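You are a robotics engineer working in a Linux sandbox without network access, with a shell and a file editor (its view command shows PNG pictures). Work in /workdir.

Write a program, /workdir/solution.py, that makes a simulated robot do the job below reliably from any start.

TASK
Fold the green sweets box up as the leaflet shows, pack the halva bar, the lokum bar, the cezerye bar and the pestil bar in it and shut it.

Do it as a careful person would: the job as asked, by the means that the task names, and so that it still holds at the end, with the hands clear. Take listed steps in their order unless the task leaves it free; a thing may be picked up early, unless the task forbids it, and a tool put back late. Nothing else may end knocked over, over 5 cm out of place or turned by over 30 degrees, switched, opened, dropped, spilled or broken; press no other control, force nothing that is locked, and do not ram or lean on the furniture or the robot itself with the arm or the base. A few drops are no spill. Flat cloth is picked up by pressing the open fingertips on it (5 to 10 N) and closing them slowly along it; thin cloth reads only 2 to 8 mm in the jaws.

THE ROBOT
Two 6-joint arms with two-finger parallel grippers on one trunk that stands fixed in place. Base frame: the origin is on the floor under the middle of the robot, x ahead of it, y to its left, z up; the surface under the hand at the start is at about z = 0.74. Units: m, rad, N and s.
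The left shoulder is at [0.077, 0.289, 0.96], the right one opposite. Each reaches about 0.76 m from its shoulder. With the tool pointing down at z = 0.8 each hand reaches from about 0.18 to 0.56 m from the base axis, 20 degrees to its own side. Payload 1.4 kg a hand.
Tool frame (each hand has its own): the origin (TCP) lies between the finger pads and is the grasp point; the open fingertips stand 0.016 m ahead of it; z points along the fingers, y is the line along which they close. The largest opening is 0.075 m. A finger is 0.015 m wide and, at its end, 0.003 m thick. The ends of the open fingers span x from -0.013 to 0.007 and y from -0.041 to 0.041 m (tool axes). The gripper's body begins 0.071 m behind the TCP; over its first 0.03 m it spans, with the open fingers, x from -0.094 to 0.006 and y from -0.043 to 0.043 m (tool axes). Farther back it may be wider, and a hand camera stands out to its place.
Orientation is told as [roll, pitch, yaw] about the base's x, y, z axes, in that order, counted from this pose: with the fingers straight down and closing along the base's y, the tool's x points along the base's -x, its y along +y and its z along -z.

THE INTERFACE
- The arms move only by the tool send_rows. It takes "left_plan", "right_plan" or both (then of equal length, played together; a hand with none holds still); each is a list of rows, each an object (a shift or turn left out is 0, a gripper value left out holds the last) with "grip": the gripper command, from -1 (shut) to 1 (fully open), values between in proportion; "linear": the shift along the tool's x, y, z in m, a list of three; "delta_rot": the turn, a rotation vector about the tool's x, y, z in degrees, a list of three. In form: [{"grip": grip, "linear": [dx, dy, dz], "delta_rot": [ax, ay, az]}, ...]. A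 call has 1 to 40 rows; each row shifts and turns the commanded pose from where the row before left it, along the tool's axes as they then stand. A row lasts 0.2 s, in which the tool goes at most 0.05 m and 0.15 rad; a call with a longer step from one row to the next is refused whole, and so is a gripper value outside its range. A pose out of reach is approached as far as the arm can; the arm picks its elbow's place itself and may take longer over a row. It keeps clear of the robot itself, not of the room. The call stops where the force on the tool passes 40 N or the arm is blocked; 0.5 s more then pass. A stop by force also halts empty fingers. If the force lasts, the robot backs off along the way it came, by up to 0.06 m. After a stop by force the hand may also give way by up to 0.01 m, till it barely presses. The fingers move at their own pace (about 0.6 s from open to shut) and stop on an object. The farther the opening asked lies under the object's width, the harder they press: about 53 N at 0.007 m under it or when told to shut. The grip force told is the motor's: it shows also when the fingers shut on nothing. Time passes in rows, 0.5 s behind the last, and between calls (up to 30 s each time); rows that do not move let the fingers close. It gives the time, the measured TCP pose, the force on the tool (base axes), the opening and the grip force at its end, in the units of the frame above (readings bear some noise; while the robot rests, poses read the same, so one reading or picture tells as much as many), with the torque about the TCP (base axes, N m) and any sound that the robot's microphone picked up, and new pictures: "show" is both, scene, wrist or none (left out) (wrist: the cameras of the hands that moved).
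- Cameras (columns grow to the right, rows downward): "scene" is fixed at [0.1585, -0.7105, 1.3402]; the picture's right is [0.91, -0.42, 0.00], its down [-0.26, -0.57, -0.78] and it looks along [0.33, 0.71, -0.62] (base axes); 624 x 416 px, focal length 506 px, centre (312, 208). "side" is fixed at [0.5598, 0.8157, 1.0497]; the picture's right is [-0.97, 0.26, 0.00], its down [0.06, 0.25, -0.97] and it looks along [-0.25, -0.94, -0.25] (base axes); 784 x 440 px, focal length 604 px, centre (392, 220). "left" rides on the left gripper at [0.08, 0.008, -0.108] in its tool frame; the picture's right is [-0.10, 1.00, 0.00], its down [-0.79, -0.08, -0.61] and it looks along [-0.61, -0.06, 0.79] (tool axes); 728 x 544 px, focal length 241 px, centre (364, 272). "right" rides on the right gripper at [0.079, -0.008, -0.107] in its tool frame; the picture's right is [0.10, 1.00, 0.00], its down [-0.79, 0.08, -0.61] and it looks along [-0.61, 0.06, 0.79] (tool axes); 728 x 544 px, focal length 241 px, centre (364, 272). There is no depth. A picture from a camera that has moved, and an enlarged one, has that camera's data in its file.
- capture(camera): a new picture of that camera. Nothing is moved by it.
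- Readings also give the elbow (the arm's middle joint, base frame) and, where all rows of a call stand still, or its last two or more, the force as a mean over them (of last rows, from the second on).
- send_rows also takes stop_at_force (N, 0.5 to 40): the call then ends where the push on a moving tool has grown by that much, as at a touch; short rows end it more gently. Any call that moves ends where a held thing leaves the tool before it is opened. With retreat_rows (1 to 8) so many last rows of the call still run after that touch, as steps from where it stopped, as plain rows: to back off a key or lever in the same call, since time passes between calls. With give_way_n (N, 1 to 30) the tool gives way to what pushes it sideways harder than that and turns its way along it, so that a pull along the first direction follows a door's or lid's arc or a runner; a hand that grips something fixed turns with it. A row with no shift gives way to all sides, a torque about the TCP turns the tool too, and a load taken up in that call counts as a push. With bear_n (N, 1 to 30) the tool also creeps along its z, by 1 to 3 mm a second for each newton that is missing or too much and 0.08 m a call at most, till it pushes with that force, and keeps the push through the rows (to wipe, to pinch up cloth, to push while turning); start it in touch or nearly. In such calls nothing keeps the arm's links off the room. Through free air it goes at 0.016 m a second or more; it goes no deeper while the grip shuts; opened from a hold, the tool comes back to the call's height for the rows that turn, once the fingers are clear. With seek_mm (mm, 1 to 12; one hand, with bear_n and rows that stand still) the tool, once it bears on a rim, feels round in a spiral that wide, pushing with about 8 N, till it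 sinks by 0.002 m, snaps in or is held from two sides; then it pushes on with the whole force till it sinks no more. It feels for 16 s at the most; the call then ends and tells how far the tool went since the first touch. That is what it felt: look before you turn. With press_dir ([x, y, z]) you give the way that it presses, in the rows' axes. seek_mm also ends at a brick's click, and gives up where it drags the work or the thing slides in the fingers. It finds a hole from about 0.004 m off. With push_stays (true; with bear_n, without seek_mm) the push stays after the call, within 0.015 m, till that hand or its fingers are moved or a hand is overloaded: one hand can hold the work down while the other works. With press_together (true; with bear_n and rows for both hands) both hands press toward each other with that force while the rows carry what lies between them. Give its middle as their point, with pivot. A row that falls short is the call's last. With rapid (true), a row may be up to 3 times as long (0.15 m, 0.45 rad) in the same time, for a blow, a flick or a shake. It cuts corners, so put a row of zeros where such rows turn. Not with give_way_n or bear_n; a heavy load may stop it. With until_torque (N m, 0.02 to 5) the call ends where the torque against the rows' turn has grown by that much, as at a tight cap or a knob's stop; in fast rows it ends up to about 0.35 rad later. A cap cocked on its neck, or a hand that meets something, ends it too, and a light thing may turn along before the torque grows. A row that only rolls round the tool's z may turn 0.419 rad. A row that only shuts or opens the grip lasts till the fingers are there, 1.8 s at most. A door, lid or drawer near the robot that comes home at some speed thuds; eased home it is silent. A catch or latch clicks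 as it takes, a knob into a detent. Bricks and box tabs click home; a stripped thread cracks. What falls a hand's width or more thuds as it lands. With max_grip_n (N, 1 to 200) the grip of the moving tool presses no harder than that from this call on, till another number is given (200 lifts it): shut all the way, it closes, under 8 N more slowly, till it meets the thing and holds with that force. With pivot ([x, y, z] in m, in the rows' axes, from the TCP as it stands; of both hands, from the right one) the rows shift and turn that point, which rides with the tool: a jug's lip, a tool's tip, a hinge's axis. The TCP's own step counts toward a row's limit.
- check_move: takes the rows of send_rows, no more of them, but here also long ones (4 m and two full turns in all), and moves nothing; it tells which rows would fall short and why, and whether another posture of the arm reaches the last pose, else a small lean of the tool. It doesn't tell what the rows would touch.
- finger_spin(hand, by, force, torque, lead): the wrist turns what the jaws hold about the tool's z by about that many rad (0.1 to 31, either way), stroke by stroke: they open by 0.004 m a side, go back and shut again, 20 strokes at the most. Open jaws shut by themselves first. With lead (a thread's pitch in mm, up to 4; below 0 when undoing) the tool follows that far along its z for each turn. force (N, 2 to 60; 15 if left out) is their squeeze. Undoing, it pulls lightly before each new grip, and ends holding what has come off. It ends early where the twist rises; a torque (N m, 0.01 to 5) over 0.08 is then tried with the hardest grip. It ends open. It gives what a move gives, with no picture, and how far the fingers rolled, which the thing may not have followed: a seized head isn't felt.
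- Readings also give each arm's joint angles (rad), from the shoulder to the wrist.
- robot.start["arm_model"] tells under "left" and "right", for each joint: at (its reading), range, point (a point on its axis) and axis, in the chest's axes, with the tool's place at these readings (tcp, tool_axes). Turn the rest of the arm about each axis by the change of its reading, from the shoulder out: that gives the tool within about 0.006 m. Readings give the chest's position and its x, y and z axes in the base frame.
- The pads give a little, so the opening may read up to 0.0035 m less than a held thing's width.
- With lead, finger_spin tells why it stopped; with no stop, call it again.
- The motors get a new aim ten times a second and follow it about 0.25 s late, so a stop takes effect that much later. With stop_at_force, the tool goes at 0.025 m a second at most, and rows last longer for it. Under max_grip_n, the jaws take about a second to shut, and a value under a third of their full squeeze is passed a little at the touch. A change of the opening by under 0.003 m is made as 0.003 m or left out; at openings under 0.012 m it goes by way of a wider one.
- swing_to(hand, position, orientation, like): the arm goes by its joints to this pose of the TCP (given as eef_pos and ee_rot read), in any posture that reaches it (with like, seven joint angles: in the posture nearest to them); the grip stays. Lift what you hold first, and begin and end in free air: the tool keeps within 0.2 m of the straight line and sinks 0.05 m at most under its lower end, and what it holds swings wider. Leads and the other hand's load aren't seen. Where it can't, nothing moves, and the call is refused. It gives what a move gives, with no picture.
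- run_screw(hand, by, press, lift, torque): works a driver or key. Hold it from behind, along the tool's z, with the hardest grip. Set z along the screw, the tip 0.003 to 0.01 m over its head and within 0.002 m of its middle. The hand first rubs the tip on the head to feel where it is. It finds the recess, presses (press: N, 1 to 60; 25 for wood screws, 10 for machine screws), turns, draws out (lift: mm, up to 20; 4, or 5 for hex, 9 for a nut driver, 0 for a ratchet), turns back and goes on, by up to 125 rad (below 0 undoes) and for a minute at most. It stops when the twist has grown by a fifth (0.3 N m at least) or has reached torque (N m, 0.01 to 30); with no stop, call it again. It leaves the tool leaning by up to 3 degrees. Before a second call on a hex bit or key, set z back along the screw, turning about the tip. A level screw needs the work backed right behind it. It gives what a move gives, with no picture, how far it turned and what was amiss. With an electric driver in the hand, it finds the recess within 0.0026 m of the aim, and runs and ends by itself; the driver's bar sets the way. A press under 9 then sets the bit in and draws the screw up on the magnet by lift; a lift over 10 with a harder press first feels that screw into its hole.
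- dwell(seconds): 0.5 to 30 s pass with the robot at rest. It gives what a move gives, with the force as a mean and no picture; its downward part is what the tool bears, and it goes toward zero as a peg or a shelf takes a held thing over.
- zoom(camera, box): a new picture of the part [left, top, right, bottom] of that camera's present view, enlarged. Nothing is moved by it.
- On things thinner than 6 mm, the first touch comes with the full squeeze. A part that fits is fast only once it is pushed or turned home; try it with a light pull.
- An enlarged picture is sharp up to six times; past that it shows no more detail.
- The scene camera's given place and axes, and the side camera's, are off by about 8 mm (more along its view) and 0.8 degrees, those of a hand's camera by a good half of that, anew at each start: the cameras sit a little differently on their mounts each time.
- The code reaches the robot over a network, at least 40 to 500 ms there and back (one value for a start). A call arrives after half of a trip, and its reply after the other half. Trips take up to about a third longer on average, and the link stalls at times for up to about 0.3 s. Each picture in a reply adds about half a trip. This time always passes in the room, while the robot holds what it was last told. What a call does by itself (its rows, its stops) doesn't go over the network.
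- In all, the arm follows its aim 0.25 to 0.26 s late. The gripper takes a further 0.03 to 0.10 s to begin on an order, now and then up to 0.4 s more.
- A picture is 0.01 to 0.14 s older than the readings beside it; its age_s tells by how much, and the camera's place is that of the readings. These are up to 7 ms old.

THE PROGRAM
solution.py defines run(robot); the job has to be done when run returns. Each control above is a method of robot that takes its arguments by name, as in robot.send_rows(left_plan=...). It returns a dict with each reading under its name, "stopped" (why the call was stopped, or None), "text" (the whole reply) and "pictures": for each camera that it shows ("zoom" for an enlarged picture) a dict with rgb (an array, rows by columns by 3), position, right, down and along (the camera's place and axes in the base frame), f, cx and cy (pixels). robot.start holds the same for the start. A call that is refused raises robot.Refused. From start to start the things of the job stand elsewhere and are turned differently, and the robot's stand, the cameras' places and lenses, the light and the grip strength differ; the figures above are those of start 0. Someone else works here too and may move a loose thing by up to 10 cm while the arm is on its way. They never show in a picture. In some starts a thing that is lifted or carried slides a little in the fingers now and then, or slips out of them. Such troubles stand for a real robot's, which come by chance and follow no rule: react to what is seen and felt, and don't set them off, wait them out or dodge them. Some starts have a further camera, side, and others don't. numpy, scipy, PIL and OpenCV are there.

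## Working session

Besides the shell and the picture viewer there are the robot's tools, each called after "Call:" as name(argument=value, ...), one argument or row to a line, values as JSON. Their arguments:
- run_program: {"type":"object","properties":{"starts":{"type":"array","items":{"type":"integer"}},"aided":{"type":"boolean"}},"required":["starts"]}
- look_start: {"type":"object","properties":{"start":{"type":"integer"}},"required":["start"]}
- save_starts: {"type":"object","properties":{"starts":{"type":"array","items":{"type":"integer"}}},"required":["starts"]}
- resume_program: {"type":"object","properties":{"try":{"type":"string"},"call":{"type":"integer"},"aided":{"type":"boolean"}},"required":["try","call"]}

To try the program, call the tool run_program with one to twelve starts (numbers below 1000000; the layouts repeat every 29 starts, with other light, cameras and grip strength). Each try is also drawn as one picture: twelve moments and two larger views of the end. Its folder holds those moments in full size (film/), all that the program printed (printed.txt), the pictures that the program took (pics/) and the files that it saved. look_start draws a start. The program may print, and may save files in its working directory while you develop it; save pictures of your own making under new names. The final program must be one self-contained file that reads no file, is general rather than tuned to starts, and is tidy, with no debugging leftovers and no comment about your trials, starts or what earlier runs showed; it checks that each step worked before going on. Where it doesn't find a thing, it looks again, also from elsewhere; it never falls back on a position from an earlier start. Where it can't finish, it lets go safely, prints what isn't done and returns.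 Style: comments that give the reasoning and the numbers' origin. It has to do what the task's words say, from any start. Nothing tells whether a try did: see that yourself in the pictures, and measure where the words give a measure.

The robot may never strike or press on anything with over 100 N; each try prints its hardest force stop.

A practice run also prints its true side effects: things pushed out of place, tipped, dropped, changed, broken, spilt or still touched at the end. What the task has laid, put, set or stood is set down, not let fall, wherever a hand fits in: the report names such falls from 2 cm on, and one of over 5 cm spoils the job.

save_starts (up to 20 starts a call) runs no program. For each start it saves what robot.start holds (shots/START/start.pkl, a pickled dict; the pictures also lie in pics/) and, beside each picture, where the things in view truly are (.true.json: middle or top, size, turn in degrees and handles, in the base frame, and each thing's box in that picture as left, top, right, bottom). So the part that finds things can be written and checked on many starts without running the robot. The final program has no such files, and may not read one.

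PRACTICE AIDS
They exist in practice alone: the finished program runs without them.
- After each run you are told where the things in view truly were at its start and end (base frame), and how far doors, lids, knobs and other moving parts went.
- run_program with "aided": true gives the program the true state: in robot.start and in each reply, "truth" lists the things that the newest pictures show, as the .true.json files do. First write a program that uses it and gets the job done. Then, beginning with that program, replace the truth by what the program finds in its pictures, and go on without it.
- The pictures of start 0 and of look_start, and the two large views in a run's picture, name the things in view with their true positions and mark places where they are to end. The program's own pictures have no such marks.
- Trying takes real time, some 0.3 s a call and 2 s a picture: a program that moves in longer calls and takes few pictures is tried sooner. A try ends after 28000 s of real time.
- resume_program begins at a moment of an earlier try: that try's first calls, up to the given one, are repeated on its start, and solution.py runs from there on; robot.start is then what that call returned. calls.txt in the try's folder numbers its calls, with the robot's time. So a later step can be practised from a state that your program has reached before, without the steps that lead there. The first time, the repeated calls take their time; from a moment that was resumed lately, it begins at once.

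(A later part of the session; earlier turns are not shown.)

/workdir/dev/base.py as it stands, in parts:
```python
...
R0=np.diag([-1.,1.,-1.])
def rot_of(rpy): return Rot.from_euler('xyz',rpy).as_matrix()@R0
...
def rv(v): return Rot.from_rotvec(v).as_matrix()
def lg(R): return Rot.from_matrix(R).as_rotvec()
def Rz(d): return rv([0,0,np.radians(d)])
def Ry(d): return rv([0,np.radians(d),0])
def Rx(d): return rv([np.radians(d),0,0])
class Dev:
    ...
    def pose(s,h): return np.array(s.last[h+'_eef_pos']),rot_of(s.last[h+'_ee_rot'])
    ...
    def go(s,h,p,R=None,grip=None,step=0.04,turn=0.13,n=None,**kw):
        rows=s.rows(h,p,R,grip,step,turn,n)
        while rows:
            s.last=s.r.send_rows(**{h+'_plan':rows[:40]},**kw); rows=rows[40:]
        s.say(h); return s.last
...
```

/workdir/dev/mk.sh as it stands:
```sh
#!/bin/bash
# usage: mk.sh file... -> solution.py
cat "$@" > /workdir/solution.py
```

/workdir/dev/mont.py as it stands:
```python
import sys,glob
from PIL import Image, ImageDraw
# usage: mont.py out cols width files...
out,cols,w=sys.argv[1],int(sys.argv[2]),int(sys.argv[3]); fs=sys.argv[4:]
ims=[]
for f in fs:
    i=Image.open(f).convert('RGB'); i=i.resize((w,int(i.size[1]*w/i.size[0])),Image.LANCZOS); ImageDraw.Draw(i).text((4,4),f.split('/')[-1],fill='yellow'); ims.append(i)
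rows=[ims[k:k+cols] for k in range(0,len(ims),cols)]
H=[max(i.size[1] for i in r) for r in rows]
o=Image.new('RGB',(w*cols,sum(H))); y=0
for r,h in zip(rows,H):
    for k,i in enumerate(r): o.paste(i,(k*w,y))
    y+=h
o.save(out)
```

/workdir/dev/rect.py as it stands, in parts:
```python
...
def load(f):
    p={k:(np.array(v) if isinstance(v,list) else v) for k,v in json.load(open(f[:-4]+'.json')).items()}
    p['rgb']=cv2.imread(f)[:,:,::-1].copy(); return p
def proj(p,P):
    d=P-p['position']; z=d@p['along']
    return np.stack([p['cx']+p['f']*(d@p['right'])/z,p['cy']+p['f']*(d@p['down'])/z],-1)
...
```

```bash
cd /workdir; cat > dev/model.py <<'EOF'
# ---------------------------------------------------------------- the blank
CARD = 0.0016
def _mirror(half):
    return half + [(-x, y) for x, y in reversed(half)]
def _panels():
    P = {}
    def add(name, parent, pivot, axis, outline):
        P[name] = dict(parent=parent, pivot=np.array([*pivot, 0.]) / 1000, axis=np.array([*axis, 0.]),
                       outline=np.array(outline, float) / 1000)
    add('base', None, (0, 0), (1, 0), _mirror([(96.5, -66.6), (96.5, -63.1), (96.5, 63.1), (96.5, 66.6)]))
    add('front', 'base', (0, -66.6), (-1, 0), _mirror([(96.5, -66.6), (98, -73), (98, -111.5), (93.5, -111.5)]))
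    add('top', 'front', (0, -111.5), (-1, 0), _mirror([(93.5, -111.5), (93.5, -118.3)]))
    add('inner', 'top', (0, -118.3), (-1, 0), _mirror([(93.5, -118.3), (90, -159.9), (70.7, -159.9), (68, -162.9), (38, -162.9), (35.2, -159.9)]))
    add('back', 'base', (0, 66.6), (1, 0), _mirror([(96.5, 66.6), (96.5, 111.5), (92.5, 111.5)]))
    add('lid', 'back', (0, 111.5), (1, 0), _mirror([(92.5, 111.5), (92.5, 118.4), (92.5, 227.4), (92.5, 234.5), (87.3, 234.5)]))
    add('flap', 'lid', (0, 234.5), (1, 0), _mirror([(87.3, 234.5), (75.5, 271)]))
    for tag, s in (('+', 1), ('-', -1)):
        def side(points):
            return [(s * x, y) for x, y in points]
        add('side' + tag, 'base', (s * 96.5, 0), (0, -s), side([(96.5, -63.1), (100.5, -63.1), (139.2, -63.1), (141.5, -63.1), (141.5, 63.1), (139.2, 63.1), (100.5, 63.1), (96.5, 63.1)]))
        add('fear' + tag, 'side' + tag, (0, -63.1), (-1, 0), side([(100.5, -63.1), (139.2, -63.1), (139.2, -100.8), (129.2, -120.6), (100.5, -120.6)]))
        add('bear' + tag, 'side' + tag, (0, 63.1), (1, 0), side([(100.5, 63.1), (139.2, 63.1), (139.2, 95.3), (129.7, 114.6), (100.5, 114.6)]))
        add('wing' + tag, 'lid', (s * 91.8, 0), (0, -s), side([(92.5, 118.4), (99.5, 119.6), (106, 123.5), (114.7, 132.8), (121.6, 143), (129.1, 158), (129.1, 213), (92.5, 227.4)]))
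    return P
PANELS = _panels()
NAMES = list(PANELS)
HINGES = NAMES[1:]
SLOTS = [np.array([(s * 35, -57.3), (s * 72, -57.3), (s * 72, -62.6), (s * 35, -62.6)]) / 1000 for s in (1, -1)]

def _edges(step=0.005):
    """Sample points on the outlines: panel, place, tangent, outward normal, cut (True) or crease."""
    rows = []
    rings = [(i, PANELS[n]['outline'], 1) for i, n in enumerate(NAMES)] + [(0, s, -1) for s in SLOTS]
    keys = [set() for _ in NAMES]
    for i, ring, _ in rings:
        for a, b in zip(ring, np.roll(ring, -1, 0)):
            keys[i].add(frozenset((tuple(a), tuple(b))))
    for i, ring, sense in rings:
        nxt = np.roll(ring, -1, 0)
        sense *= np.sign(np.sum(ring[:, 0] * nxt[:, 1] - ring[:, 1] * nxt[:, 0]))
        for a, b in zip(ring, nxt):
            length = np.linalg.norm(b - a)
            if length < 0.0055:
                continue
            t = (b - a) / length
            other = [j for j in range(len(NAMES)) if j != i and frozenset((tuple(a), tuple(b))) in keys[j]]
            n = max(1, int(length / step))
            for u in (np.arange(n) + 0.5) / n:
                rows.append((i, *(a + u * (b - a)), *t, sense * t[1], -sense * t[0], other[0] if other else -1))
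    rows = np.array(rows)
    z = np.zeros((len(rows), 1))
    return rows[:, 0].astype(int), np.c_[rows[:, 1:3], z], np.c_[rows[:, 3:5], z], np.c_[rows[:, 5:7], z], rows[:, 7].astype(int)
E_PANEL, E_POINT, E_TAN, E_OUT, E_OTHER = _edges()

def _label_map():
    lab = np.full((1000, 640), -1, np.int16)
    for i, n in enumerate(NAMES):
        cv2.fillPoly(lab, [np.round((PANELS[n]['outline'] + [0.16, 0.2]) * 2000 * 16).astype(np.int32)], i, shift=4)
    for s in SLOTS:
        cv2.fillPoly(lab, [np.round((s + [0.16, 0.2]) * 2000 * 16).astype(np.int32)], -1, shift=4)
    return lab
LABELS = _label_map()

def axis_turn(axis, angle):
    x, y, z = axis
    K = np.array([[0, -z, y], [z, 0, -x], [-y, x, 0]])
    return np.eye(3) + np.sin(angle) * K + (1 - np.cos(angle)) * K @ K

class Box:
    """Pose of the floor panel (its mid-plane) and the 14 crease angles in degrees."""
    def __init__(self, pos, R, angles=None):
        self.pos, self.R = np.array(pos, float), np.array(R, float)
        self.ang = dict.fromkeys(HINGES, 0.0)
        self.ang.update(angles or {})
    def copy(self, **angles):
        return Box(self.pos, self.R, {**self.ang, **angles})
    def with_(self, angles):
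        return Box(self.pos, self.R, {**self.ang, **angles})
    @property
    def yaw(self):
        return np.degrees(np.arctan2(self.R[1, 0], self.R[0, 0]))
    def frames(self):
        Rs, ts = [self.R], [self.pos]
        for n in HINGES:
            p = PANELS[n]
            j = NAMES.index(p['parent'])
            Q = axis_turn(p['axis'], np.radians(self.ang[n]))
            Rs.append(Rs[j] @ Q)
            ts.append(ts[j] + Rs[j] @ (p['pivot'] - Q @ p['pivot']))
        return np.array(Rs), np.array(ts)
    def at(self, x, y, z=0.0, panel='base'):
        """Base-frame place of a point given in mm in the flat blank's axes, riding on a panel."""
        Rs, ts = self.frames()
        i = NAMES.index(panel)
        return ts[i] + Rs[i] @ (np.array([x, y, z]) / 1000)
    def local(self, P):
        return (np.asarray(P) - self.pos) @ self.R * 1000

def first_hit(frames, eye, rays):
    """For rays from eye: the parameter and the panel of the nearest hit (inf and -1 for none)."""
    best, who = np.full(len(rays), np.inf), np.full(len(rays), -1)
    for i, (R, t) in enumerate(zip(*frames)):
        o, d = (eye - t) @ R, rays @ R
        with np.errstate(divide='ignore', invalid='ignore'):
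            s = np.nan_to_num(-o[2] / d[:, 2], nan=-1, posinf=-1, neginf=-1)
        ij = np.clip((o[:2] + s[:, None] * d[:, :2] + [0.16, 0.2]) * 2000 + 0.5, 0, [639, 999]).astype(int)
        hit = (LABELS[ij[:, 1], ij[:, 0]] == i) & (s > 0) & (s < best)
        best[hit], who[hit] = s[hit], i
    return best, who

class View:
    """A picture with its camera; R's columns are the camera's right, down and along."""
    def __init__(self, pic):
        self.rgb = np.asarray(pic['rgb'])
        self.pos = np.array(pic['position'], float)
        self.R = Rot.from_matrix(np.array([pic['right'], pic['down'], pic['along']], float).T).as_matrix()
        self.f, self.c = float(pic['f']), np.array([pic['cx'], pic['cy']], float) - 0.5
        self.size = np.array(self.rgb.shape[1::-1])
        self._feat = None
    def project(self, P):
        q = (np.asarray(P) - self.pos) @ self.R
        return self.c + self.f * q[..., :2] / np.maximum(q[..., 2:], 1e-3), q[..., 2]
    def rays(self, uv):
        uv = np.asarray(uv, float)
        return np.concatenate([(uv - self.c) / self.f, np.ones(uv.shape[:-1] + (1,))], -1) @ self.R.T
    def on_plane(self, uv, z):
        d = self.rays(uv)
        return self.pos + d * ((z - self.pos[2]) / d[..., 2:])
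    @property
    def feat(self):
        """Per pixel: greenness (card about 0.25, wood under -0.05, grey 0) and log brightness."""
        if self._feat is None:
            im = cv2.GaussianBlur(self.rgb.astype(np.float32), (0, 0), 0.7)
            r, g, b = im[..., 0], im[..., 1], im[..., 2]
            green = np.minimum(g - r, 2 * (g - b) + 0.15 * g) / (g + r + 12)
            self._feat = np.dstack([green, np.log(g + 6)])
        return self._feat
    def sample(self, uv):
        uv = uv.astype(np.float32)
        return cv2.remap(self.feat, uv[..., 0], uv[..., 1], cv2.INTER_LINEAR, borderMode=cv2.BORDER_REPLICATE)

def visible_edges(box, view):
    """Outline samples that the view can see, each on the card's face that looks at the camera."""
    Rs, ts = frames = box.frames()
    R, t = Rs[E_PANEL], ts[E_PANEL]
    mid = t + np.einsum('nij,nj->ni', R, E_POINT)
    ray = mid - view.pos
    dist = np.linalg.norm(ray, axis=1)
    facing = -np.einsum('ni,ni->n', R[:, :, 2], ray) / dist
    flat = E_POINT + np.sign(facing)[:, None] * [0, 0, CARD / 2]
    P = t + np.einsum('nij,nj->ni', R, flat)
    uv, depth = view.project(P)
    tan = view.project(P + 0.001 * np.einsum('nij,nj->ni', R, E_TAN))[0] - uv
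    out = view.project(P + 0.001 * np.einsum('nij,nj->ni', R, E_OUT))[0] - uv
    normal = np.c_[tan[:, 1], -tan[:, 0]] / (np.linalg.norm(tan, axis=1, keepdims=True) + 1e-9)
    normal *= np.sign(np.sum(normal * out, 1))[:, None]
    ok = (depth > 0.03) & (np.abs(facing) > 0.1) & np.all((uv > 3) & (uv < view.size - 4), 1)
    # A crease counts only where it is a silhouette: its two panels show opposite faces.
    Ro = Rs[E_OTHER]
    ok &= (E_OTHER < 0) | (np.sign(facing) != np.sign(-np.einsum('ni,ni->n', Ro[:, :, 2], ray)))
    inside = t + np.einsum('nij,nj->ni', R, flat - 0.0015 * E_OUT)
    s, who = first_hit(frames, view.pos, inside - view.pos)
    ok &= (s > 0.995) | (who == E_PANEL)
    px_per_m = view.f / np.maximum(depth, 0.03)
    behind = first_hit(frames, view.pos, view.rays(uv + normal * (0.0022 * px_per_m)[:, None]))[1]
    # Where the cut side of the card shows, it is a brown line even against green.
    cut_shows = (E_OTHER < 0) * np.maximum(0, -np.einsum('nij,nj,ni->n', R, E_OUT, ray) / dist) * CARD * px_per_m
    k = np.flatnonzero(ok)
    return dict(k=k, flat=flat[k], uv=uv[k], normal=normal[k], scale=px_per_m[k], behind=behind[k], cut=cut_shows[k])

def find_edges(view, e, reach):
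    """Along each sample's normal, the nearest clear end of the green face within reach (m)."""
    n = len(e['k'])
    if n == 0:
        return np.zeros(0), np.zeros(0)
    half = np.maximum(reach * e['scale'], 3.0)
    N = int(np.clip(half.max(), 6, 60))
    step = np.maximum(half / N, 0.5)
    s = np.arange(-N - 3, N + 4)[None] * step[:, None]
    uv = e['uv'][:, None] + s[..., None] * e['normal'][:, None]
    tan = np.c_[-e['normal'][:, 1], e['normal'][:, 0]][:, None] * np.maximum(1, 0.0007 * e['scale'])[:, None, None]
    F = (view.sample(uv) + view.sample(uv + tan) + view.sample(uv - tan)) / 3
    g, lum = F[..., 0], F[..., 1]
    inner, outer = (g[:, 1:-5] + g[:, :-6]) / 2, np.minimum(g[:, 5:-1], g[:, 6:])
    drop = (g[:, 1:-5] + g[:, 2:-4] - g[:, 4:-2] - g[:, 5:-1]) / 2
    shade = np.abs(lum[:, 1:-5] + lum[:, 2:-4] - lum[:, 4:-2] - lum[:, 5:-1]) / 2
    on_green = ((e['behind'] >= 0) & (e['cut'] < 1.0))[:, None]
    score = np.where(on_green, np.maximum(drop, 0.4 * shade * (outer > 0.1)), drop) * (inner > 0.1)
    s = s[:, 3:-3]
    score *= (np.abs(s) <= half[:, None]) & np.all((uv > 0) & (uv < view.size - 1), 2)[:, 3:-3]
    peak = np.zeros_like(score, bool)
    peak[:, 1:-1] = (score[:, 1:-1] >= score[:, :-2]) & (score[:, 1:-1] > score[:, 2:]) & (score[:, 1:-1] > 0.04)
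    j = np.clip(np.argmax(peak * np.minimum(score, 0.15) * (1.2 - np.abs(s) / half[:, None]), 1), 1, score.shape[1] - 2)
    i = np.arange(n)
    a, b, c = score[i, j - 1], score[i, j], score[i, j + 1]
    offset = s[i, j] + step * np.clip(0.5 * (a - c) / np.minimum(a - 2 * b + c, -1e-6), -0.5, 0.5)
    return offset, peak[i, j] * np.minimum(1, b / 0.12)

def fit(box, views, free=(), box_sd=(0.01, 5.0), cam_sd=(0.008, 3.0), reaches=(0.015, 0.008, 0.004, 0.002, 0.0015), angle_sd=30.0):
    """Moves the box in the table's plane, the free creases and each camera till the outlines match."""
    nb = 3 + len(free)
    sd = [box_sd[0]] * 2 + [np.radians(box_sd[1])] + [np.radians(angle_sd)] * len(free)
    for v in views:
        t, r = getattr(v, 'sd', cam_sd)
        sd += [t] * 3 + [np.radians(r)] * 3
    sd = np.maximum(sd, 1e-7)
    x = np.zeros(len(sd))
    first = [(v.pos.copy(), v.R.copy()) for v in views]
    def place(x):
        b = Box(box.pos + [x[0], x[1], 0], axis_turn((0, 0, 1), x[2]) @ box.R, box.ang)
        for n, d in zip(free, x[3:nb]):
            b.ang[n] += np.degrees(d)
        for i, (v, (p, R)) in enumerate(zip(views, first)):
            d = x[nb + 6 * i:nb + 6 * i + 6]
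            v.pos, v.R = p + d[:3], rv(d[3:]) @ R
        return b
    for reach in reaches:
        b = place(x)
        obs = []
        for v in views:
            e = visible_edges(b, v)
            off, w = find_edges(v, e, reach)
            m = w > 0
            obs.append((E_PANEL[e['k'][m]], e['flat'][m], e['normal'][m], np.sum(e['uv'] * e['normal'], 1)[m] + off[m], w[m], e['scale'][m], e))
        def residual(x):
            Rs, ts = place(x).frames()
            out = []
            for v, (i, flat, normal, target, _, scale, _) in zip(views, obs):
                uv = v.project(ts[i] + np.einsum('nij,nj->ni', Rs[i], flat))[0]
                out.append((np.sum(uv * normal, 1) - target) / scale)
            return np.concatenate(out)
        weight = np.concatenate([o[4] for o in obs])
        noise = np.concatenate([np.hypot(0.0005, 0.7 / o[5]) for o in obs])
        r = residual(x)
        J = np.array([(residual(x + 1e-5 * np.eye(len(x))[j]) - r) / 1e-5 for j in range(len(x))]).T
        dx = np.zeros(len(x))
        for width in (reach, reach / 2, reach / 4, reach / 4):
            c = np.maximum(width, noise)
            w = weight / (1 + ((r + J @ dx) / c) ** 2) ** 2 / c ** 2
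            H = J.T @ (J * w[:, None]) + np.diag(1 / sd ** 2)
            dx = -np.linalg.solve(H, J.T @ (w * r) + x / sd ** 2)
        x += dx
    b = place(x)
    good = np.abs(r + J @ dx) < 1.5 * noise
    panel = np.concatenate([o[0] for o in obs])
    seen = np.concatenate([E_PANEL[o[6]['k']] for o in obs])
    spread = np.sqrt(np.diag(np.linalg.inv(H)))
    b.info = dict(good=int(good.sum()), seen=len(seen), spread=spread,
                  panels={n: (int(np.sum(good & (panel == i))), int(np.sum(seen == i))) for i, n in enumerate(NAMES)})
    return b
EOF
cat > dev/dbg.py <<'EOF'
TRUE={'front wall':'front','wall top':'top','inner wall':'inner','back wall':'back','lid':'lid','lid flap':'flap','left side':'side-','right side':'side+','left front ear':'fear-','right front ear':'fear+','left back ear':'bear-','right back ear':'bear+','left lid wing':'wing-','right lid wing':'wing+'}
def true_box(truth,prev=None):
    T={t['name']:t for t in truth}
    b=T['green sweets box']; ang=dict(prev.ang) if prev else {}
    for n,t in T.items():
        if n[17:] in TRUE: ang[TRUE[n[17:]]]=t['now']
    B=Box([*b['centre'][:2],0.7408],Rz(b['yaw']),ang); B.tilt=b.get('tilt'); B.z=b['centre'][2]
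    B.known=[TRUE[n[17:]] for n in T if n[17:] in TRUE]
    return B
def draw(box,view,name=None,extra=None,up=1):
    im=cv2.resize(view.rgb[:,:,::-1].copy(),None,fx=up,fy=up,interpolation=cv2.INTER_CUBIC)
    e=visible_edges(box,view)
    off,w=find_edges(view,e,0.002)
    for uv,ww,o,sc in zip(e['uv'],w,off,e['scale']):
        cv2.circle(im,tuple(np.round(((uv+0.5)*up-0.5)*16).astype(int).tolist()),16,(0,255,255) if ww>0 and abs(o)<max(1,0.001*sc) else (0,0,255),-1,cv2.LINE_AA,4)
    for P in (extra if extra is not None else []):
        uv=view.project(P)[0]; cv2.circle(im,tuple(np.round(((uv+0.5)*up-0.5)*16).astype(int).tolist()),32,(255,0,255),-1,cv2.LINE_AA,4)
    if name: cv2.imwrite(name,im)
    return im
def loadpic(f):
    import json
    p=json.load(open(f[:-4]+'.json')); p['rgb']=cv2.imread(f)[:,:,::-1].copy(); return p
EOF
cat > dev/t1.py <<'EOF'
for f in ['base','model','dbg']: exec(open(f'dev/{f}.py').read())
import json,glob
for s in range(0,29):
    S=pickle.load(open(f'shots/{s}/start.pkl','rb'))
    tr=sum([json.load(open(f))['things'] for f in glob.glob(f'shots/{s}/pics/*.true.json')],[])
    B=true_box(tr)
    o=f'{s}'
    for cam in ['left','right','scene']:
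        v=View(S['pictures'][cam]); p0,Ra=v.pos.copy(),v.R.copy()
        t=time.time()
        b=fit(B,[v],box_sd=(0,0),cam_sd=(0.008,3) if cam!='scene' else (0.008,0.8),reaches=(0.03,0.02,0.015,0.008,0.004,0.002,0.0015))
        o+=f" | {cam} {b.info['good']}/{b.info['seen']} {np.round((v.pos-p0)*1000,0)} {np.round(np.degrees(lg(v.R@Ra.T)),1)}"
        if s in(0,12): draw(b,v,f'pics/f{s}{cam}.png')
    print(o,round(time.time()-t,2))
EOF
python3 dev/t1.py; python3 dev/mont.py pics/a.png 3 640 pics/f0*.png pics/f12*.png
```

```text
0 | left 297/333 [-2.  3. 10.] [ 1.5 -0.2 -2.6] | right 295/310 [-17.   0.   2.] [ 0.7 -2.7 -0.7] | scene 313/364 [ 0. -4.  5.] [ 0.5 -0.7 -0.1] 0.07
1 | left 318/364 [-4.  3.  2.] [-0.6 -0.2  0.2] | right 305/364 [-3.  1. -9.] [ 0.2 -0.9 -2.5] | scene 328/364 [ 5. -7. -9.] [-0.2  1.  -0.1] 0.05
2 | left 289/364 [3. 7. 1.] [2.2 2.6 0.6] | right 265/279 [-1.  4. -4.] [ 0.7 -1.9 -1.4] | scene 284/364 [-11.   5.  12.] [-0.  -0.6 -0.6] 0.05
3 | left 277/317 [ 3. -1. -5.] [ 0.6 -1.8 -2.7] | right 267/284 [-12.   1.  -3.] [ 1.7 -3.2  2.7] | scene 215/364 [  1.  -1. -11.] [ 0.5 -0.9 -0.4] 0.05
4 | left 288/313 [ -9.  -5. -12.] [-3.8 -4.7 -0. ] | right 292/320 [-2.  9. -2.] [-3.2 -0.5 -4. ] | scene 332/364 [ 3. -7. -5.] [-0.6 -0.7 -0.7] 0.05
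5 | left 291/364 [-19.  -5.  -4.] [-2.5 -4.6 -1.4] | right 324/364 [-6.  9. -3.] [-1.2 -2.6 -1.9] | scene 330/364 [-4. 13.  4.] [-1.  -0.1 -0.6] 0.05
6 | left 242/364 [ 8.  9. -4.] [ 4.5  1.5 -4. ] | right 277/364 [-8.  1. -2.] [-0.5 -1.2 -0.6] | scene 282/364 [-12.  -9.  18.] [ 0.5 -0.3 -0.9] 0.05
7 | left 298/364 [-9.  2.  1.] [ 0.9 -2.5 -6. ] | right 319/364 [-2. -2. -8.] [-2.6 -3.3  0.6] | scene 248/364 [-17.   0.  -2.] [-0.3 -0.  -0.1] 0.05
8 | left 260/283 [11. -2.  3.] [ 0.   1.1 -0.1] | right 236/308 [-1. -1.  4.] [-2.6  1.1 -1. ] | scene 245/364 [ 6. -1. -3.] [-0.2  0.8  0.1] 0.05
9 | left 287/364 [-15. -10.  -6.] [-2.6 -3.   3.7] | right 322/364 [-3. -2.  0.] [ 2.  -0.2 -1.6] | scene 308/364 [ 9.  0. -4.] [ 0.1 -0.5  0. ] 0.05
10 | left 260/336 [-13.   2.  -4.] [ 1.4 -3.4 -3.3] | right 283/321 [ 1. -3. -0.] [-0.4  0.6  4.1] | scene 196/364 [ 9. -6. -8.] [-1.  -1.5  0.3] 0.05
11 | left 221/364 [-5.  2. -8.] [-2.1 -2.  -1.7] | right 242/364 [-18.  11.  -2.] [ 1.  -3.9 -3.2] | scene 291/364 [-16.  -4.   4.] [-0.2  0.   0.5] 0.05
12 | left 333/364 [ -7. -12. -10.] [ 1.6 -3.4  1.3] | right 328/364 [-7. -3. -2.] [ 0.3 -1.4 -0.3] | scene 256/364 [-4.  4. -3.] [1.  0.1 0.8] 0.07
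13 | left 323/364 [-1. -6. -8.] [ 1.1 -0.3  1.3] | right 310/364 [3. 6. 4.] [ 1.2  0.3 -4.8] | scene 331/364 [ 3. -0.  7.] [-0.6 -0.   0.1] 0.05
14 | left 320/364 [-19.   6.   1.] [-2.  -3.1 -3.6] | right 300/364 [ 1. -2. -3.] [ 0.8  1.6 -1.4] | scene 288/364 [-7. -8. 13.] [-1.1 -0.3  0.3] 0.05
15 | left 305/329 [-10.  -7.  -4.] [ 0.  -4.7  2.5] | right 313/364 [-7. -1.  3.] [ 0.6  0.1 -1.1] | scene 236/364 [ 4. 30. 15.] [-0.   0.2 -0.3] 0.05
16 | left 308/364 [10.  1. -2.] [ 3.3  2.7 -2.1] | right 292/364 [ -7.   0. -14.] [ 0.9 -1.7  1.2] | scene 276/364 [-0. -7.  6.] [-0.   0.2 -0.3] 0.05
17 | left 330/364 [-3.  0.  2.] [-0.7  0.5  2.7] | right 117/128 [-9. -4. -3.] [-0.5 -3.8  0.3] | scene 312/364 [  4.   4. -11.] [ 0.3 -0.2 -0.5] 0.05
18 | left 284/364 [ 3.  1. -4.] [ 2.8 -1.7 -3.2] | right 293/364 [-12.   3.  -4.] [ 0.6 -2.6  1.3] | scene 325/364 [ 5.  3. 11.] [ 0.5  0.4 -0.6] 0.05
19 | left 284/364 [ 0. 11. 12.] [ 1.2  2.  -5. ] | right 242/364 [0. 4. 2.] [-0.   1.4  0.2] | scene 335/364 [-11.  11.  -6.] [-0.5  0.5  0.2] 0.05
20 | left 311/364 [-4. -2. -9.] [ 1.7 -3.2 -2.9] | right 340/364 [-8.  3.  1.] [-1.  -0.9  1.1] | scene 344/364 [ 8. -1. -3.] [ 0.6  0.2 -0.2] 0.05
21 | left 334/364 [-15.  -9.  -4.] [-1.3 -4.   2.5] | right 334/364 [-1.  1.  2.] [-2.9 -0.  -0.4] | scene 329/364 [-2. -4. 14.] [0.5 0.  0.5] 0.05
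22 | left 305/323 [-2. -1. -8.] [ 1.8 -3.9 -2. ] | right 270/359 [-14.   6.  -0.] [ 1.7 -1.5 -2.6] | scene 327/364 [ 5. 12. 13.] [0.  0.6 0.4] 0.05
23 | left 295/319 [6. 6. 0.] [ 0.6 -1.5 -2.8] | right 308/364 [10. -6.  1.] [-3.6  3.  -0.7] | scene 326/364 [-2.  8.  3.] [-0.5 -0.4 -0.9] 0.05
24 | left 269/364 [ 2. -0. -2.] [ 2.8  1.2 -0.1] | right 270/364 [ 0. -6.  1.] [-2.7 -0.   2.6] | scene 337/364 [-3.  4. -6.] [-0.5  0.3 -0.1] 0.06
25 | left 312/364 [ 4.  6. -4.] [ 3.5  0.1 -3.8] | right 308/364 [  1.  10. -10.] [-0.8 -0.2 -2.3] | scene 339/364 [  5. -11.  -3.] [-0.8  0.  -0.5] 0.05
26 | left 225/360 [-17.  -1.   5.] [ 3.1 -1.1  0.5] | right 298/364 [-7.  5. -6.] [ 0.3 -0.7 -2.3] | scene 294/364 [ 6. -3. 10.] [ 0.1 -0.4  0.4] 0.05
27 | left 344/364 [1. 2. 0.] [ 1.8  1.6 -1.7] | right 344/364 [-13.   6.  -7.] [-0.3 -3.  -2.1] | scene 345/364 [-1. -8.  4.] [ 0.3 -0.   0.6] 0.05
28 | left 257/364 [-7. -3.  3.] [0.6 1.  3.4] | right 247/364 [-7. -3.  3.] [-1.5 -1.1  0.5] | scene 294/364 [-8. -9. 18.] [ 0.6 -0.2  0.6] 0.05
```

View /workdir/pics/a.png

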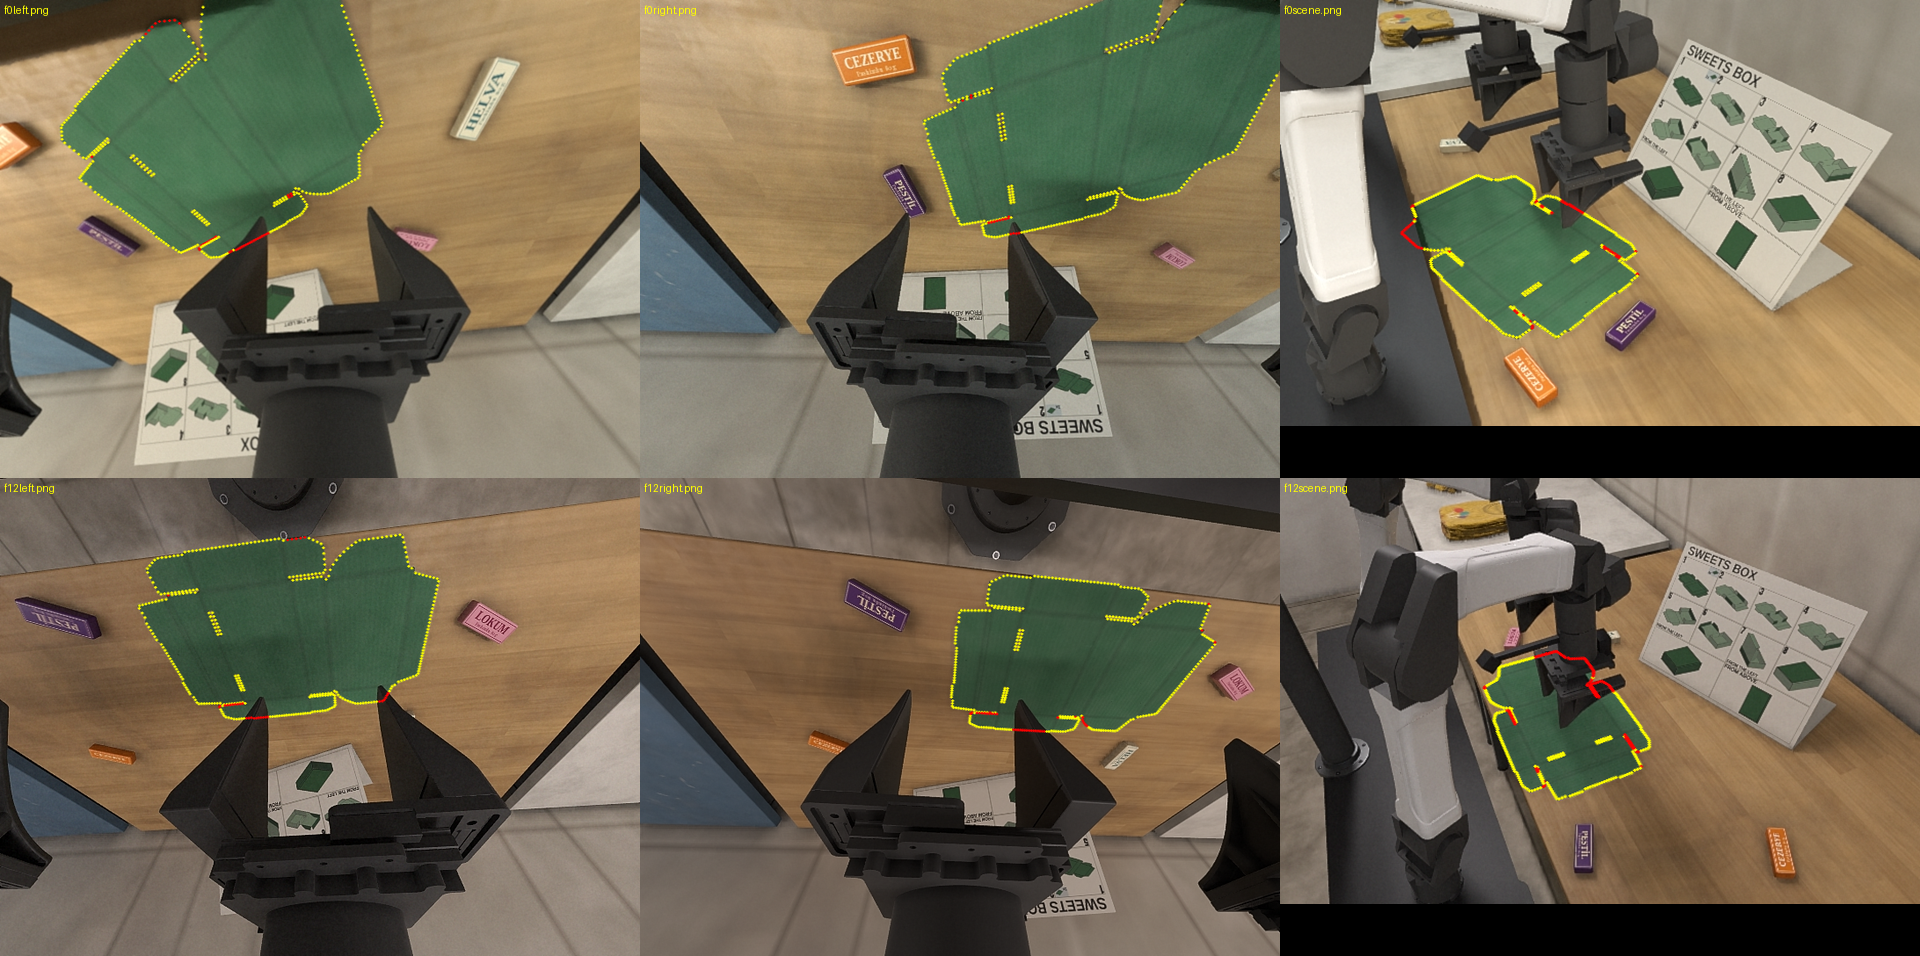

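```bash
cd /workdir; cat > dev/e3.py <<'EOF'
def run(robot):
    d=Dev(robot); S=robot.start['pictures']
    out=[]
    for h in('left','right'):
        robot.zoom(camera=h,box=[250,215,480,387])
    B=true_box(robot.start['truth'])
    d.go('left',[0.25,0.42,0.95],R0)
    rng=np.random.default_rng(0)
    h='right'
    for k in range(36):
        p=B.at(rng.uniform(-60,140),rng.uniform(-150,150),rng.uniform(70,150))
        R=Rz(rng.uniform(-60,100))@Ry(rng.uniform(-35,10))@Rx(rng.uniform(-25,25))@R0
        rows=d.rows(h,p,R,grip=1 if k<30 else -1)
        d.cmd[h]=[p,R]
        c=robot.check_move(right_plan=rows)
        if k==0: print(c)
        r=d.last=robot.send_rows(right_plan=rows,show='wrist')
        if 'out of reach' in r['text']:
            print('reach',k); d.cmd[h]=list(d.pose(h))
        out.append((d.cmd[h],{k:v for k,v in r.items() if k!='pictures'},{k:v for k,v in r['pictures'][h].items()}))
    robot.zoom(camera=h,box=[250,215,480,387])
    pickle.dump(out,open('cal.pkl','wb'))
EOF
dev/mk.sh dev/base.py dev/model.py dev/dbg.py dev/e3.py
```

```text
(no output)
```

Call:
run_program(
  starts=[20],
  aided=true,
)

```text
start 20: the program ran to its end; ended at 91 s after 76 calls; force stops 0; side effects: none; picture: runs/006_start20/film.png
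truly, at the start (base frame, m): green sweets box middle [0.354, -0.071, 0.741], turned 0.0 degrees; halva bar middle [0.273, 0.258, 0.749], turned -1.0 degrees; green sweets box inside top [0.354, -0.069, 0.743], turned 0.0 degrees; lokum bar middle [0.446, 0.293, 0.749], turned 77.0 degrees; cezerye bar middle [0.25, -0.302, 0.749], turned -4.0 degrees; pestil bar middle [0.401, -0.289, 0.749], turned -174.0 degrees; green sweets box inner wall middle [0.354, -0.212, 0.741], turned to 0.0 degrees (shut 90.0, open 0.0); green sweets box wall top middle [0.354, -0.186, 0.741], turned to -0.0 degrees (shut 90.0, open 0.0); green sweets box front wall middle [0.354, -0.16, 0.741], turned to -0.0 degrees (shut 90.0, open 0.0); green sweets box left front ear middle [0.235, -0.163, 0.741], turned to -0.0 degrees (shut 90.0, open 0.0); green sweets box left lid wing middle [0.245, 0.105, 0.741], turned to 0.0 degrees (shut 90.0, open 0.0); green sweets box left back ear middle [0.235, 0.018, 0.741], turned to 0.0 degrees (shut 90.0, open 0.0); green sweets box lid middle [0.354, 0.102, 0.741], turned to -0.0 degrees (shut 90.0, open 0.0); green sweets box back wall middle [0.354, 0.018, 0.741], turned to -0.0 degrees (shut 90.0, open 0.0); green sweets box right front ear middle [0.473, -0.163, 0.741], turned to -0.0 degrees (shut 90.0, open 0.0); green sweets box left side middle [0.235, -0.071, 0.741], turned to 0.0 degrees (shut 90.0, open 0.0)
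truly, at the end (base frame, m): green sweets box middle [0.354, -0.071, 0.741], turned 0.0 degrees; halva bar middle [0.273, 0.258, 0.749], turned -1.0 degrees; green sweets box inside top [0.354, -0.069, 0.743], turned 0.0 degrees; lokum bar middle [0.446, 0.293, 0.749], turned 77.0 degrees; cezerye bar middle [0.25, -0.302, 0.749], turned -4.0 degrees; pestil bar middle [0.401, -0.289, 0.749], turned -174.0 degrees; green sweets box front wall middle [0.354, -0.16, 0.741], turned to -0.0 degrees (shut 90.0, open 0.0); green sweets box wall top middle [0.354, -0.186, 0.741], turned to -0.0 degrees (shut 90.0, open 0.0); green sweets box left side middle [0.235, -0.071, 0.741], turned to 0.0 degrees (shut 90.0, open 0.0); green sweets box left front ear middle [0.235, -0.163, 0.741], turned to -0.0 degrees (shut 90.0, open 0.0); green sweets box inner wall middle [0.354, -0.212, 0.741], turned to 0.0 degrees (shut 90.0, open 0.0); green sweets box back wall middle [0.354, 0.018, 0.741], turned to -0.0 degrees (shut 90.0, open 0.0); green sweets box right side middle [0.473, -0.071, 0.741], turned to 0.0 degrees (shut 90.0, open 0.0); green sweets box right front ear middle [0.473, -0.163, 0.741], turned to -0.0 degrees (shut 90.0, open 0.0); green sweets box left back ear middle [0.235, 0.018, 0.741], turned to 0.0 degrees (shut 90.0, open 0.0); green sweets box right back ear middle [0.473, 0.018, 0.741], turned to 0.0 degrees (shut 90.0, open 0.0)
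truly, parts that move: green sweets box inner wall turns from 90 (shut) to 0 (open) degrees: 0 at the start, 0 to 0 on the way, 0 at the end; green sweets box wall top turns from 90 (shut) to 0 (open) degrees: -0 at the start, -0 to -0 on the way, -0 at the end; green sweets box front wall turns from 90 (shut) to 0 (open) degrees: -0 at the start, -0 to -0 on the way, -0 at the end; green sweets box left front ear turns from 90 (shut) to 0 (open) degrees: -0 at the start, -0 to -0 on the way, -0 at the end; green sweets box left lid wing turns from 90 (shut) to 0 (open) degrees: 0 at the start, 0 to 0 on the way, 0 at the end; green sweets box left back ear turns from 90 (shut) to 0 (open) degrees: 0 at the start, 0 to 0 on the way, 0 at the end; green sweets box lid turns from 90 (shut) to 0 (open) degrees: -0 at the start, -0 to -0 on the way, -0 at the end; green sweets box back wall turns from 90 (shut) to 0 (open) degrees: -0 at the start, -0 to -0 on the way, -0 at the end
name': 'lokum bar', 'centre': [0.446, 0.293, 0.749], 'size': [0.085, 0.032, 0.019], 'yaw': 77.0, 'tilt': 0, 'foot_top_z': [0.74, 0.759]}, {'name': 'cezerye bar', 'centre': [0.25, -0.302, 0.749], 'size': [0.085, 0.032, 0.019], 'yaw': -4.0, 'tilt': 0, 'foot_top_z': [0.74, 0.759]}, {'name': 'pestil bar', 'centre': [0.401, -0.289, 0.749], 'size': [0.085, 0.032, 0.019], 'yaw': -174.0, 'tilt': 0, 'foot_top_z': [0.74, 0.759]}, {'name': 'green sweets box inner wall', 'centre': [0.354, -0.212, 0.741], 'handles': [[0.354, -0.226, 0.741]], 'moves': 'turns', 'axis': [-1.0, 0.0, 0.0], 'pivot': [0.354, -0.189, 0.741], 'now': 0.0, 'shut_open': [90.0, 0.0]}, {'name': 'green sweets box wall top', 'centre': [0.354, -0.186, 0.741], 'moves': 'turns', 'axis': [-1.0, 0.0, 0.0], 'pivot': [0.354, -0.183, 0.741], 'now':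 -0.0, 'shut_open': [90.0, 0.0]}, {'name': 'green sweets box front wall', 'centre': [0.354, -0.16, 0.741], 'moves': 'turns', 'axis': [-1.0, 0.0, 0.0], 'pivot': [0.354, -0.138, 0.741], 'now': -0.0, 'shut_open': [90.0, 0.0]}, {'name': 'green sweets box left front ear', 'centre': [0.235, -0.163, 0.741], 'handles': [[0.244, -0.185, 0.741]], 'moves': 'turns', 'axis': [-1.0, 0.0, 0.0], 'pivot': [0.234, -0.134, 0.741], 'now': -0.0, 'shut_open': [90.0, 0.0]}, {'name': 'green sweets box right front ear', 'centre': [0.473, -0.163, 0.741], 'handles': [[0.469, -0.185, 0.741]], 'moves': 'turns', 'axis': [-1.0, 0.0, 0.0], 'pivot': [0.474, -0.134, 0.741], 'now': -0.0, 'shut_open': [90.0, 0.0]}, {'name': 'green sweets box left side', 'centre': [0.235, -0.071, 0.741], 'moves': 'turns', 'axis': [0.0, 1.0, 0.0], 'pivot': [0.258, -0.071, 0.741], 'now': 0.0, 'shut_open': [90.0, 0.0]}, {'name': 'green sweets box right side', 'centre': [0.473, -0.071, 0.741], 'moves': 'turns', 'axis': [0.0, -1.0, 0.0], 'pivot': [0.451, -0.071, 0.741], 'now': 0.0, 'shut_open': [90.0, 0.0]}, {'name': 'green sweets box back wall', 'centre': [0.354, 0.018, 0.741], 'moves': 'turns', 'axis': [1.0, 0.0, 0.0], 'pivot': [0.354, -0.004, 0.741], 'now': -0.0, 'shut_open': [90.0, 0.0]}, {'name': 'green sweets box lid flap', 'centre': [0.354, 0.182, 0.741], 'handles': [[0.354, 0.193, 0.741]], 'moves': 'turns', 'axis': [1.0, 0.0, 0.0], 'pivot': [0.354, 0.164, 0.741], 'now': 0.0, 'shut_open': [90.0, 0.0]}, {'name': 'leaflet', 'centre': [0.621, -0.108, 0.873], 'size': [0.42, 0.193, 0.265], 'yaw': -100.0, 'tilt': 0, 'foot_top_z': [0.74, 1.005]}], 'pictures': {}}
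reach 6
reach 8
reach 15
reach 18
reach 19
reach 29
reach 33
```

```bash
cd /workdir; ls runs/006_start20; grep -o "{'stopped.*'truth'" runs/006_start20/printed.txt | head -c 600; echo; cat > dev/t2.py <<'EOF'
for f in ['base','model','dbg']: exec(open(f'dev/{f}.py').read())
import json,glob
np.set_printoptions(suppress=True,linewidth=200)
D=pickle.load(open('runs/006_start20/cal.pkl','rb'))
S=pickle.load(open('shots/20/start.pkl','rb'))
B=Box([0.354,-0.0713,0.7408],Rz(0))
out=[]
for cmd,r,pic in D:
    v=View(pic); p0,Ra=v.pos.copy(),v.R.copy()
    b=fit(B,[v],box_sd=(0,0),cam_sd=(0.008,3),reaches=(0.03,0.02,0.015,0.008,0.004,0.002,0.0015))
    p,R=np.array(r['right_eef_pos']),rot_of(r['right_ee_rot'])
    Q=v.R@Ra.T; pt=v.pos+Q@(p-p0)
    q=np.array(r['right_joint angles'])
    print(f"{b.info['good']}/{b.info['seen']}",np.round(q,2),'tcp err',np.round((pt-p)*1000,1),np.round(np.degrees(lg(Q)),1),'| read-cmd',np.round((p-cmd[0])*1000,0),np.round(np.degrees(lg(R@cmd[1].T)),1),np.round(R.T@(p0-p),4))
    out.append((q,p,R,pt,Q@R,b.info['good'],b.info['spread'][3:]))
pickle.dump(out,open('dev/cal20.pkl','wb'))
EOF
python3 dev/t2.py; python3 dev/mont.py pics/a.png 3 600 runs/006_start20/pics/*zoom.png
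```

```text
cal.pkl
calls.txt
film
film.png
pics
printed.txt
solution.py
{'stopped': None, 'text': 'every row is in reach', 'every row is in reach': '', 'truth'

157/182 [0.25 0.42 0.   2.07 0.34 1.44 1.24] tcp err [-4.2  0.3  1.5] [-1.3 -0.2  1.5] | read-cmd [-5. -5.  3.] [-1.   0.6  1.8] [ 0.0795 -0.007  -0.1084]
166/219 [ 0.88  0.69  0.    1.44  0.74  1.9  -0.7 ] tcp err [-3.7 -7.6  0.1] [-1.1 -0.5 -0.4] | read-cmd [-4.  0.  8.] [ 2.   0.4 -1.9] [ 0.0795 -0.0088 -0.1081]
145/150 [0.13 0.76 0.   1.21 1.18 1.52 0.65] tcp err [-2.4  4.4 -0.2] [-0.9 -0.6  1.9] | read-cmd [ 1. -3.  6.] [-1.  -1.7  1.9] [ 0.0793 -0.0071 -0.1087]
193/237 [0.51 0.46 0.   1.99 0.61 1.58 1.17] tcp err [-3.2  1.5  0.3] [-1.2 -0.3  1.7] | read-cmd [-13.  -4.  -7.] [-0.9  3.5  2.3] [ 0.0795 -0.0074 -0.1087]
275/353 [ 0.54  0.7   0.    1.22  1.3   1.44 -1.13] tcp err [ 1.6 -3.5  0.7] [-1.  -0.7  0.4] | read-cmd [-1. -1.  4.] [ 1.  -0.6 -2.1] [ 0.0797 -0.0084 -0.1089]
204/269 [ 0.55  0.65  0.    1.62  0.66  1.62 -0.44] tcp err [-7.9 -6.   0.2] [-1.7  0.3  2. ] | read-cmd [-4. -2. -8.] [-0.8  2.8  1.9] [ 0.0792 -0.0085 -0.1086]
190/199 [0.8  1.1  0.   0.49 1.49 1.78 0.79] tcp err [-1.2  2.4 -1.5] [-0.4 -1.2  1.9] | read-cmd [0. 0. 0.] [0. 0. 0.] [ 0.079  -0.0078 -0.1086]
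266/325 [ 0.39  0.53  0.    1.73  0.77  1.21 -0.96] tcp err [-3.2 -3.5 -0.8] [-1.8 -0.6 -0.3] | read-cmd [ -9. -10.  -7.] [-3.9  1.3 -4.9] [ 0.0793 -0.0084 -0.1089]
285/364 [0.82 0.93 0.   0.96 1.51 1.67 0.9 ] tcp err [-1.9  3.  -2.5] [-0.  -1.3  1.6] | read-cmd [0. 0. 0.] [0. 0. 0.] [ 0.0791 -0.0082 -0.1086]
294/364 [ 0.52  0.05  0.    2.44  0.15  1.69 -0.55] tcp err [-9.6 -2.5 -0.8] [-1.9 -0.3 -0.7] | read-cmd [-11.  -8.  -8.] [-3.1  2.7 -3.9] [ 0.0795 -0.0089 -0.1082]
246/323 [ 0.34  0.3   0.    2.17  0.34  1.38 -0.23] tcp err [-6.4 -0.5  0.2] [-1.7 -1.2  1.1] | read-cmd [-4. -5. -1.] [-2.4 -1.1 -0.2] [ 0.0791 -0.0082 -0.1086]
216/294 [0.87 0.5  0.   1.85 0.43 1.7  1.54] tcp err [-2.6 -0.2 -0.3] [-1.2 -1.7  2.3] | read-cmd [-1. -2. -4.] [-0.4 -0.3  1.9] [ 0.0792 -0.0071 -0.1087]
122/135 [0.7  0.75 0.   1.38 0.67 1.31 0.62] tcp err [-2.2 -0.2 -0.6] [-0.8 -1.2  0.5] | read-cmd [ 3. -0. -2.] [-0.9 -0.9 -2.4] [ 0.0791 -0.0076 -0.1085]
168/174 [0.39 0.84 0.   1.06 1.01 1.34 0.1 ] tcp err [-4.8  3.6 -2.3] [-0.3 -0.7  0.6] | read-cmd [4. 4. 5.] [ 0.2 -0.9 -2.7] [ 0.079  -0.0078 -0.1083]
190/197 [ 0.64  0.69  0.    1.43  0.9   1.08 -0.89] tcp err [-1.6 -8.7 -2.5] [-1.4 -1.1  0.3] | read-cmd [  1.  -3. -18.] [-3.4  1.3 -2.3] [ 0.0795 -0.0083 -0.1086]
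165/189 [ 0.67  1.2   0.    0.52  1.43  1.18 -0.83] tcp err [ 2.8 -5.1 -3. ] [-0.4 -1.9  1.1] | read-cmd [0. 0. 0.] [0. 0. 0.] [ 0.0794 -0.0083 -0.1087]
174/186 [ 1.04  0.71  0.    1.3   0.94  1.7  -0.24] tcp err [-4.8 -6.2 -3.5] [-1.5 -0.1  1.9] | read-cmd [-11.  -6. -13.] [-3.3  4.4  2.6] [ 0.0794 -0.0086 -0.1087]
132/133 [0.62 1.   0.   0.94 0.92 1.3  0.14] tcp err [-5.8 -3.4 -0.1] [-1.9 -1.7  1.8] | read-cmd [ -8. -14.  -0.] [-4.1  0.1  0.5] [ 0.0789 -0.0081 -0.1085]
243/299 [0.76 0.93 0.   1.08 1.51 1.6  1.56] tcp err [ 0.8  2.7 -4.6] [-0.2 -0.9  1.8] | read-cmd [0. 0. 0.] [0. 0. 0.] [ 0.0794 -0.0075 -0.1088]
253/298 [0.75 0.93 0.   1.08 1.52 1.6  1.57] tcp err [-0.8  5.3 -3.9] [-0.3 -1.1  1.6] | read-cmd [0. 0. 0.] [0. 0. 0.] [ 0.0793 -0.0078 -0.1087]
242/257 [0.71 0.25 0.   1.88 0.68 1.88 0.24] tcp err [-10.5   0.3  -2.3] [-1.5 -0.5  0.2] | read-cmd [-4. -3. 10.] [-0.3  1.  -3. ] [ 0.0787 -0.0082 -0.108 ]
145/146 [0.3  0.7  0.   1.42 0.82 1.62 0.52] tcp err [-4.1  3.8  0.8] [-1.4 -1.2  1.6] | read-cmd [ 4. -6. 18.] [-0.2 -2.4  0.8] [ 0.0788 -0.0075 -0.1085]
186/187 [0.47 1.02 0.   0.82 1.26 1.46 0.39] tcp err [-1.3  0.8 -1.2] [-0.8 -0.9  1.1] | read-cmd [ 4. -2. 21.] [ 0.9 -2.  -1.4] [ 0.079  -0.0076 -0.1085]
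170/170 [ 0.52  1.15  0.    0.54  1.49  1.84 -0.05] tcp err [-4.2  1.9  0.3] [-0.2 -0.4  0.2] | read-cmd [-3. -2. 14.] [ 2.3  0.5 -2.8] [ 0.0795 -0.0082 -0.1084]
153/180 [ 0.74  0.95  0.    1.06  1.03  1.2  -0.5 ] tcp err [-1.6 -7.7 -2.6] [-1.5 -1.3  0.8] | read-cmd [ 2. -6.  9.] [-1.1  0.1 -1.7] [ 0.0794 -0.0084 -0.1087]
266/341 [ 0.57  0.15  0.    2.32  0.35  1.3  -0.21] tcp err [-7.5 -1.4 -2.1] [-1.7 -0.7  2. ] | read-cmd [-9.  1. 11.] [-0.   1.9  1.1] [ 0.0789 -0.0082 -0.1084]
84/86 [0.29 0.65 0.   1.27 1.1  1.86 1.14] tcp err [ 0.4  8.  -1.3] [-0.5 -0.   1.9] | read-cmd [ 2.  3. 18.] [ 2.1 -2.1  1.8] [ 0.0792 -0.0074 -0.1081]
150/171 [0.82 0.55 0.   1.52 0.59 1.72 0.94] tcp err [-5.  -4.9 -1.9] [-1.5 -0.6  0.4] | read-cmd [-1. -7. 20.] [ 0.5  0.1 -2. ] [ 0.079  -0.0072 -0.1081]
182/224 [ 0.52  0.56  0.    1.65  0.49  1.35 -1.06] tcp err [-4.6 -4.  -1.3] [-1.4 -0.6 -0.4] | read-cmd [ 6.  1. 18.] [ 1.5 -1.3 -3.1] [ 0.0797 -0.0086 -0.1083]
182/214 [ 0.65  1.16  0.    0.44  1.44  1.47 -1.  ] tcp err [6.9 0.5 1.4] [ 0.4 -2.7  1.2] | read-cmd [0. 0. 0.] [0. 0. 0.] [ 0.0798 -0.0086 -0.1085]
164/242 [ 0.5   0.8   0.    1.4   0.92  1.83 -0.36] tcp err [-5.8  2.2  0.7] [-1.1  0.5  2. ] | read-cmd [-22. -11.  -7.] [-3.9  6.5  1.5] [ 0.0794 -0.0085 -0.1085]
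177/211 [0.86 0.66 0.   1.5  0.66 1.69 0.24] tcp err [-5.2 -6.4 -2.5] [-2.2 -0.9  1.4] | read-cmd [-10. -14. -17.] [-6.3  4.   0.9] [ 0.0789 -0.008  -0.1084]
265/288 [ 0.15  0.13  0.    2.08  0.5   1.21 -0.33] tcp err [-6.6 -0.9 -0.7] [-1.7 -1.  -0.3] | read-cmd [-2. -9.  5.] [-4.3  2.7 -3.5] [ 0.0789 -0.0081 -0.1084]
158/161 [0.51 1.17 0.   0.54 1.52 1.78 0.88] tcp err [-1.1  2.8 -1.5] [-0.5 -0.6  1.2] | read-cmd [0. 0. 0.] [0. 0. 0.] [ 0.0792 -0.0078 -0.1085]
204/233 [0.61 0.52 0.   1.6  0.86 1.77 1.38] tcp err [-3.5  1.1 -3.4] [-2.2  0.5  1.7] | read-cmd [ -9.  -7. -16.] [-3.3  3.2  1.6] [ 0.0792 -0.0075 -0.1086]
246/323 [ 0.63  0.2   0.    2.4   0.05  1.51 -0.26] tcp err [-6.  -2.8 -1.3] [-1.6 -0.9 -0.4] | read-cmd [ -6.  -7. -10.] [-2.5  2.6 -2.8] [ 0.0793 -0.0086 -0.1083]
```

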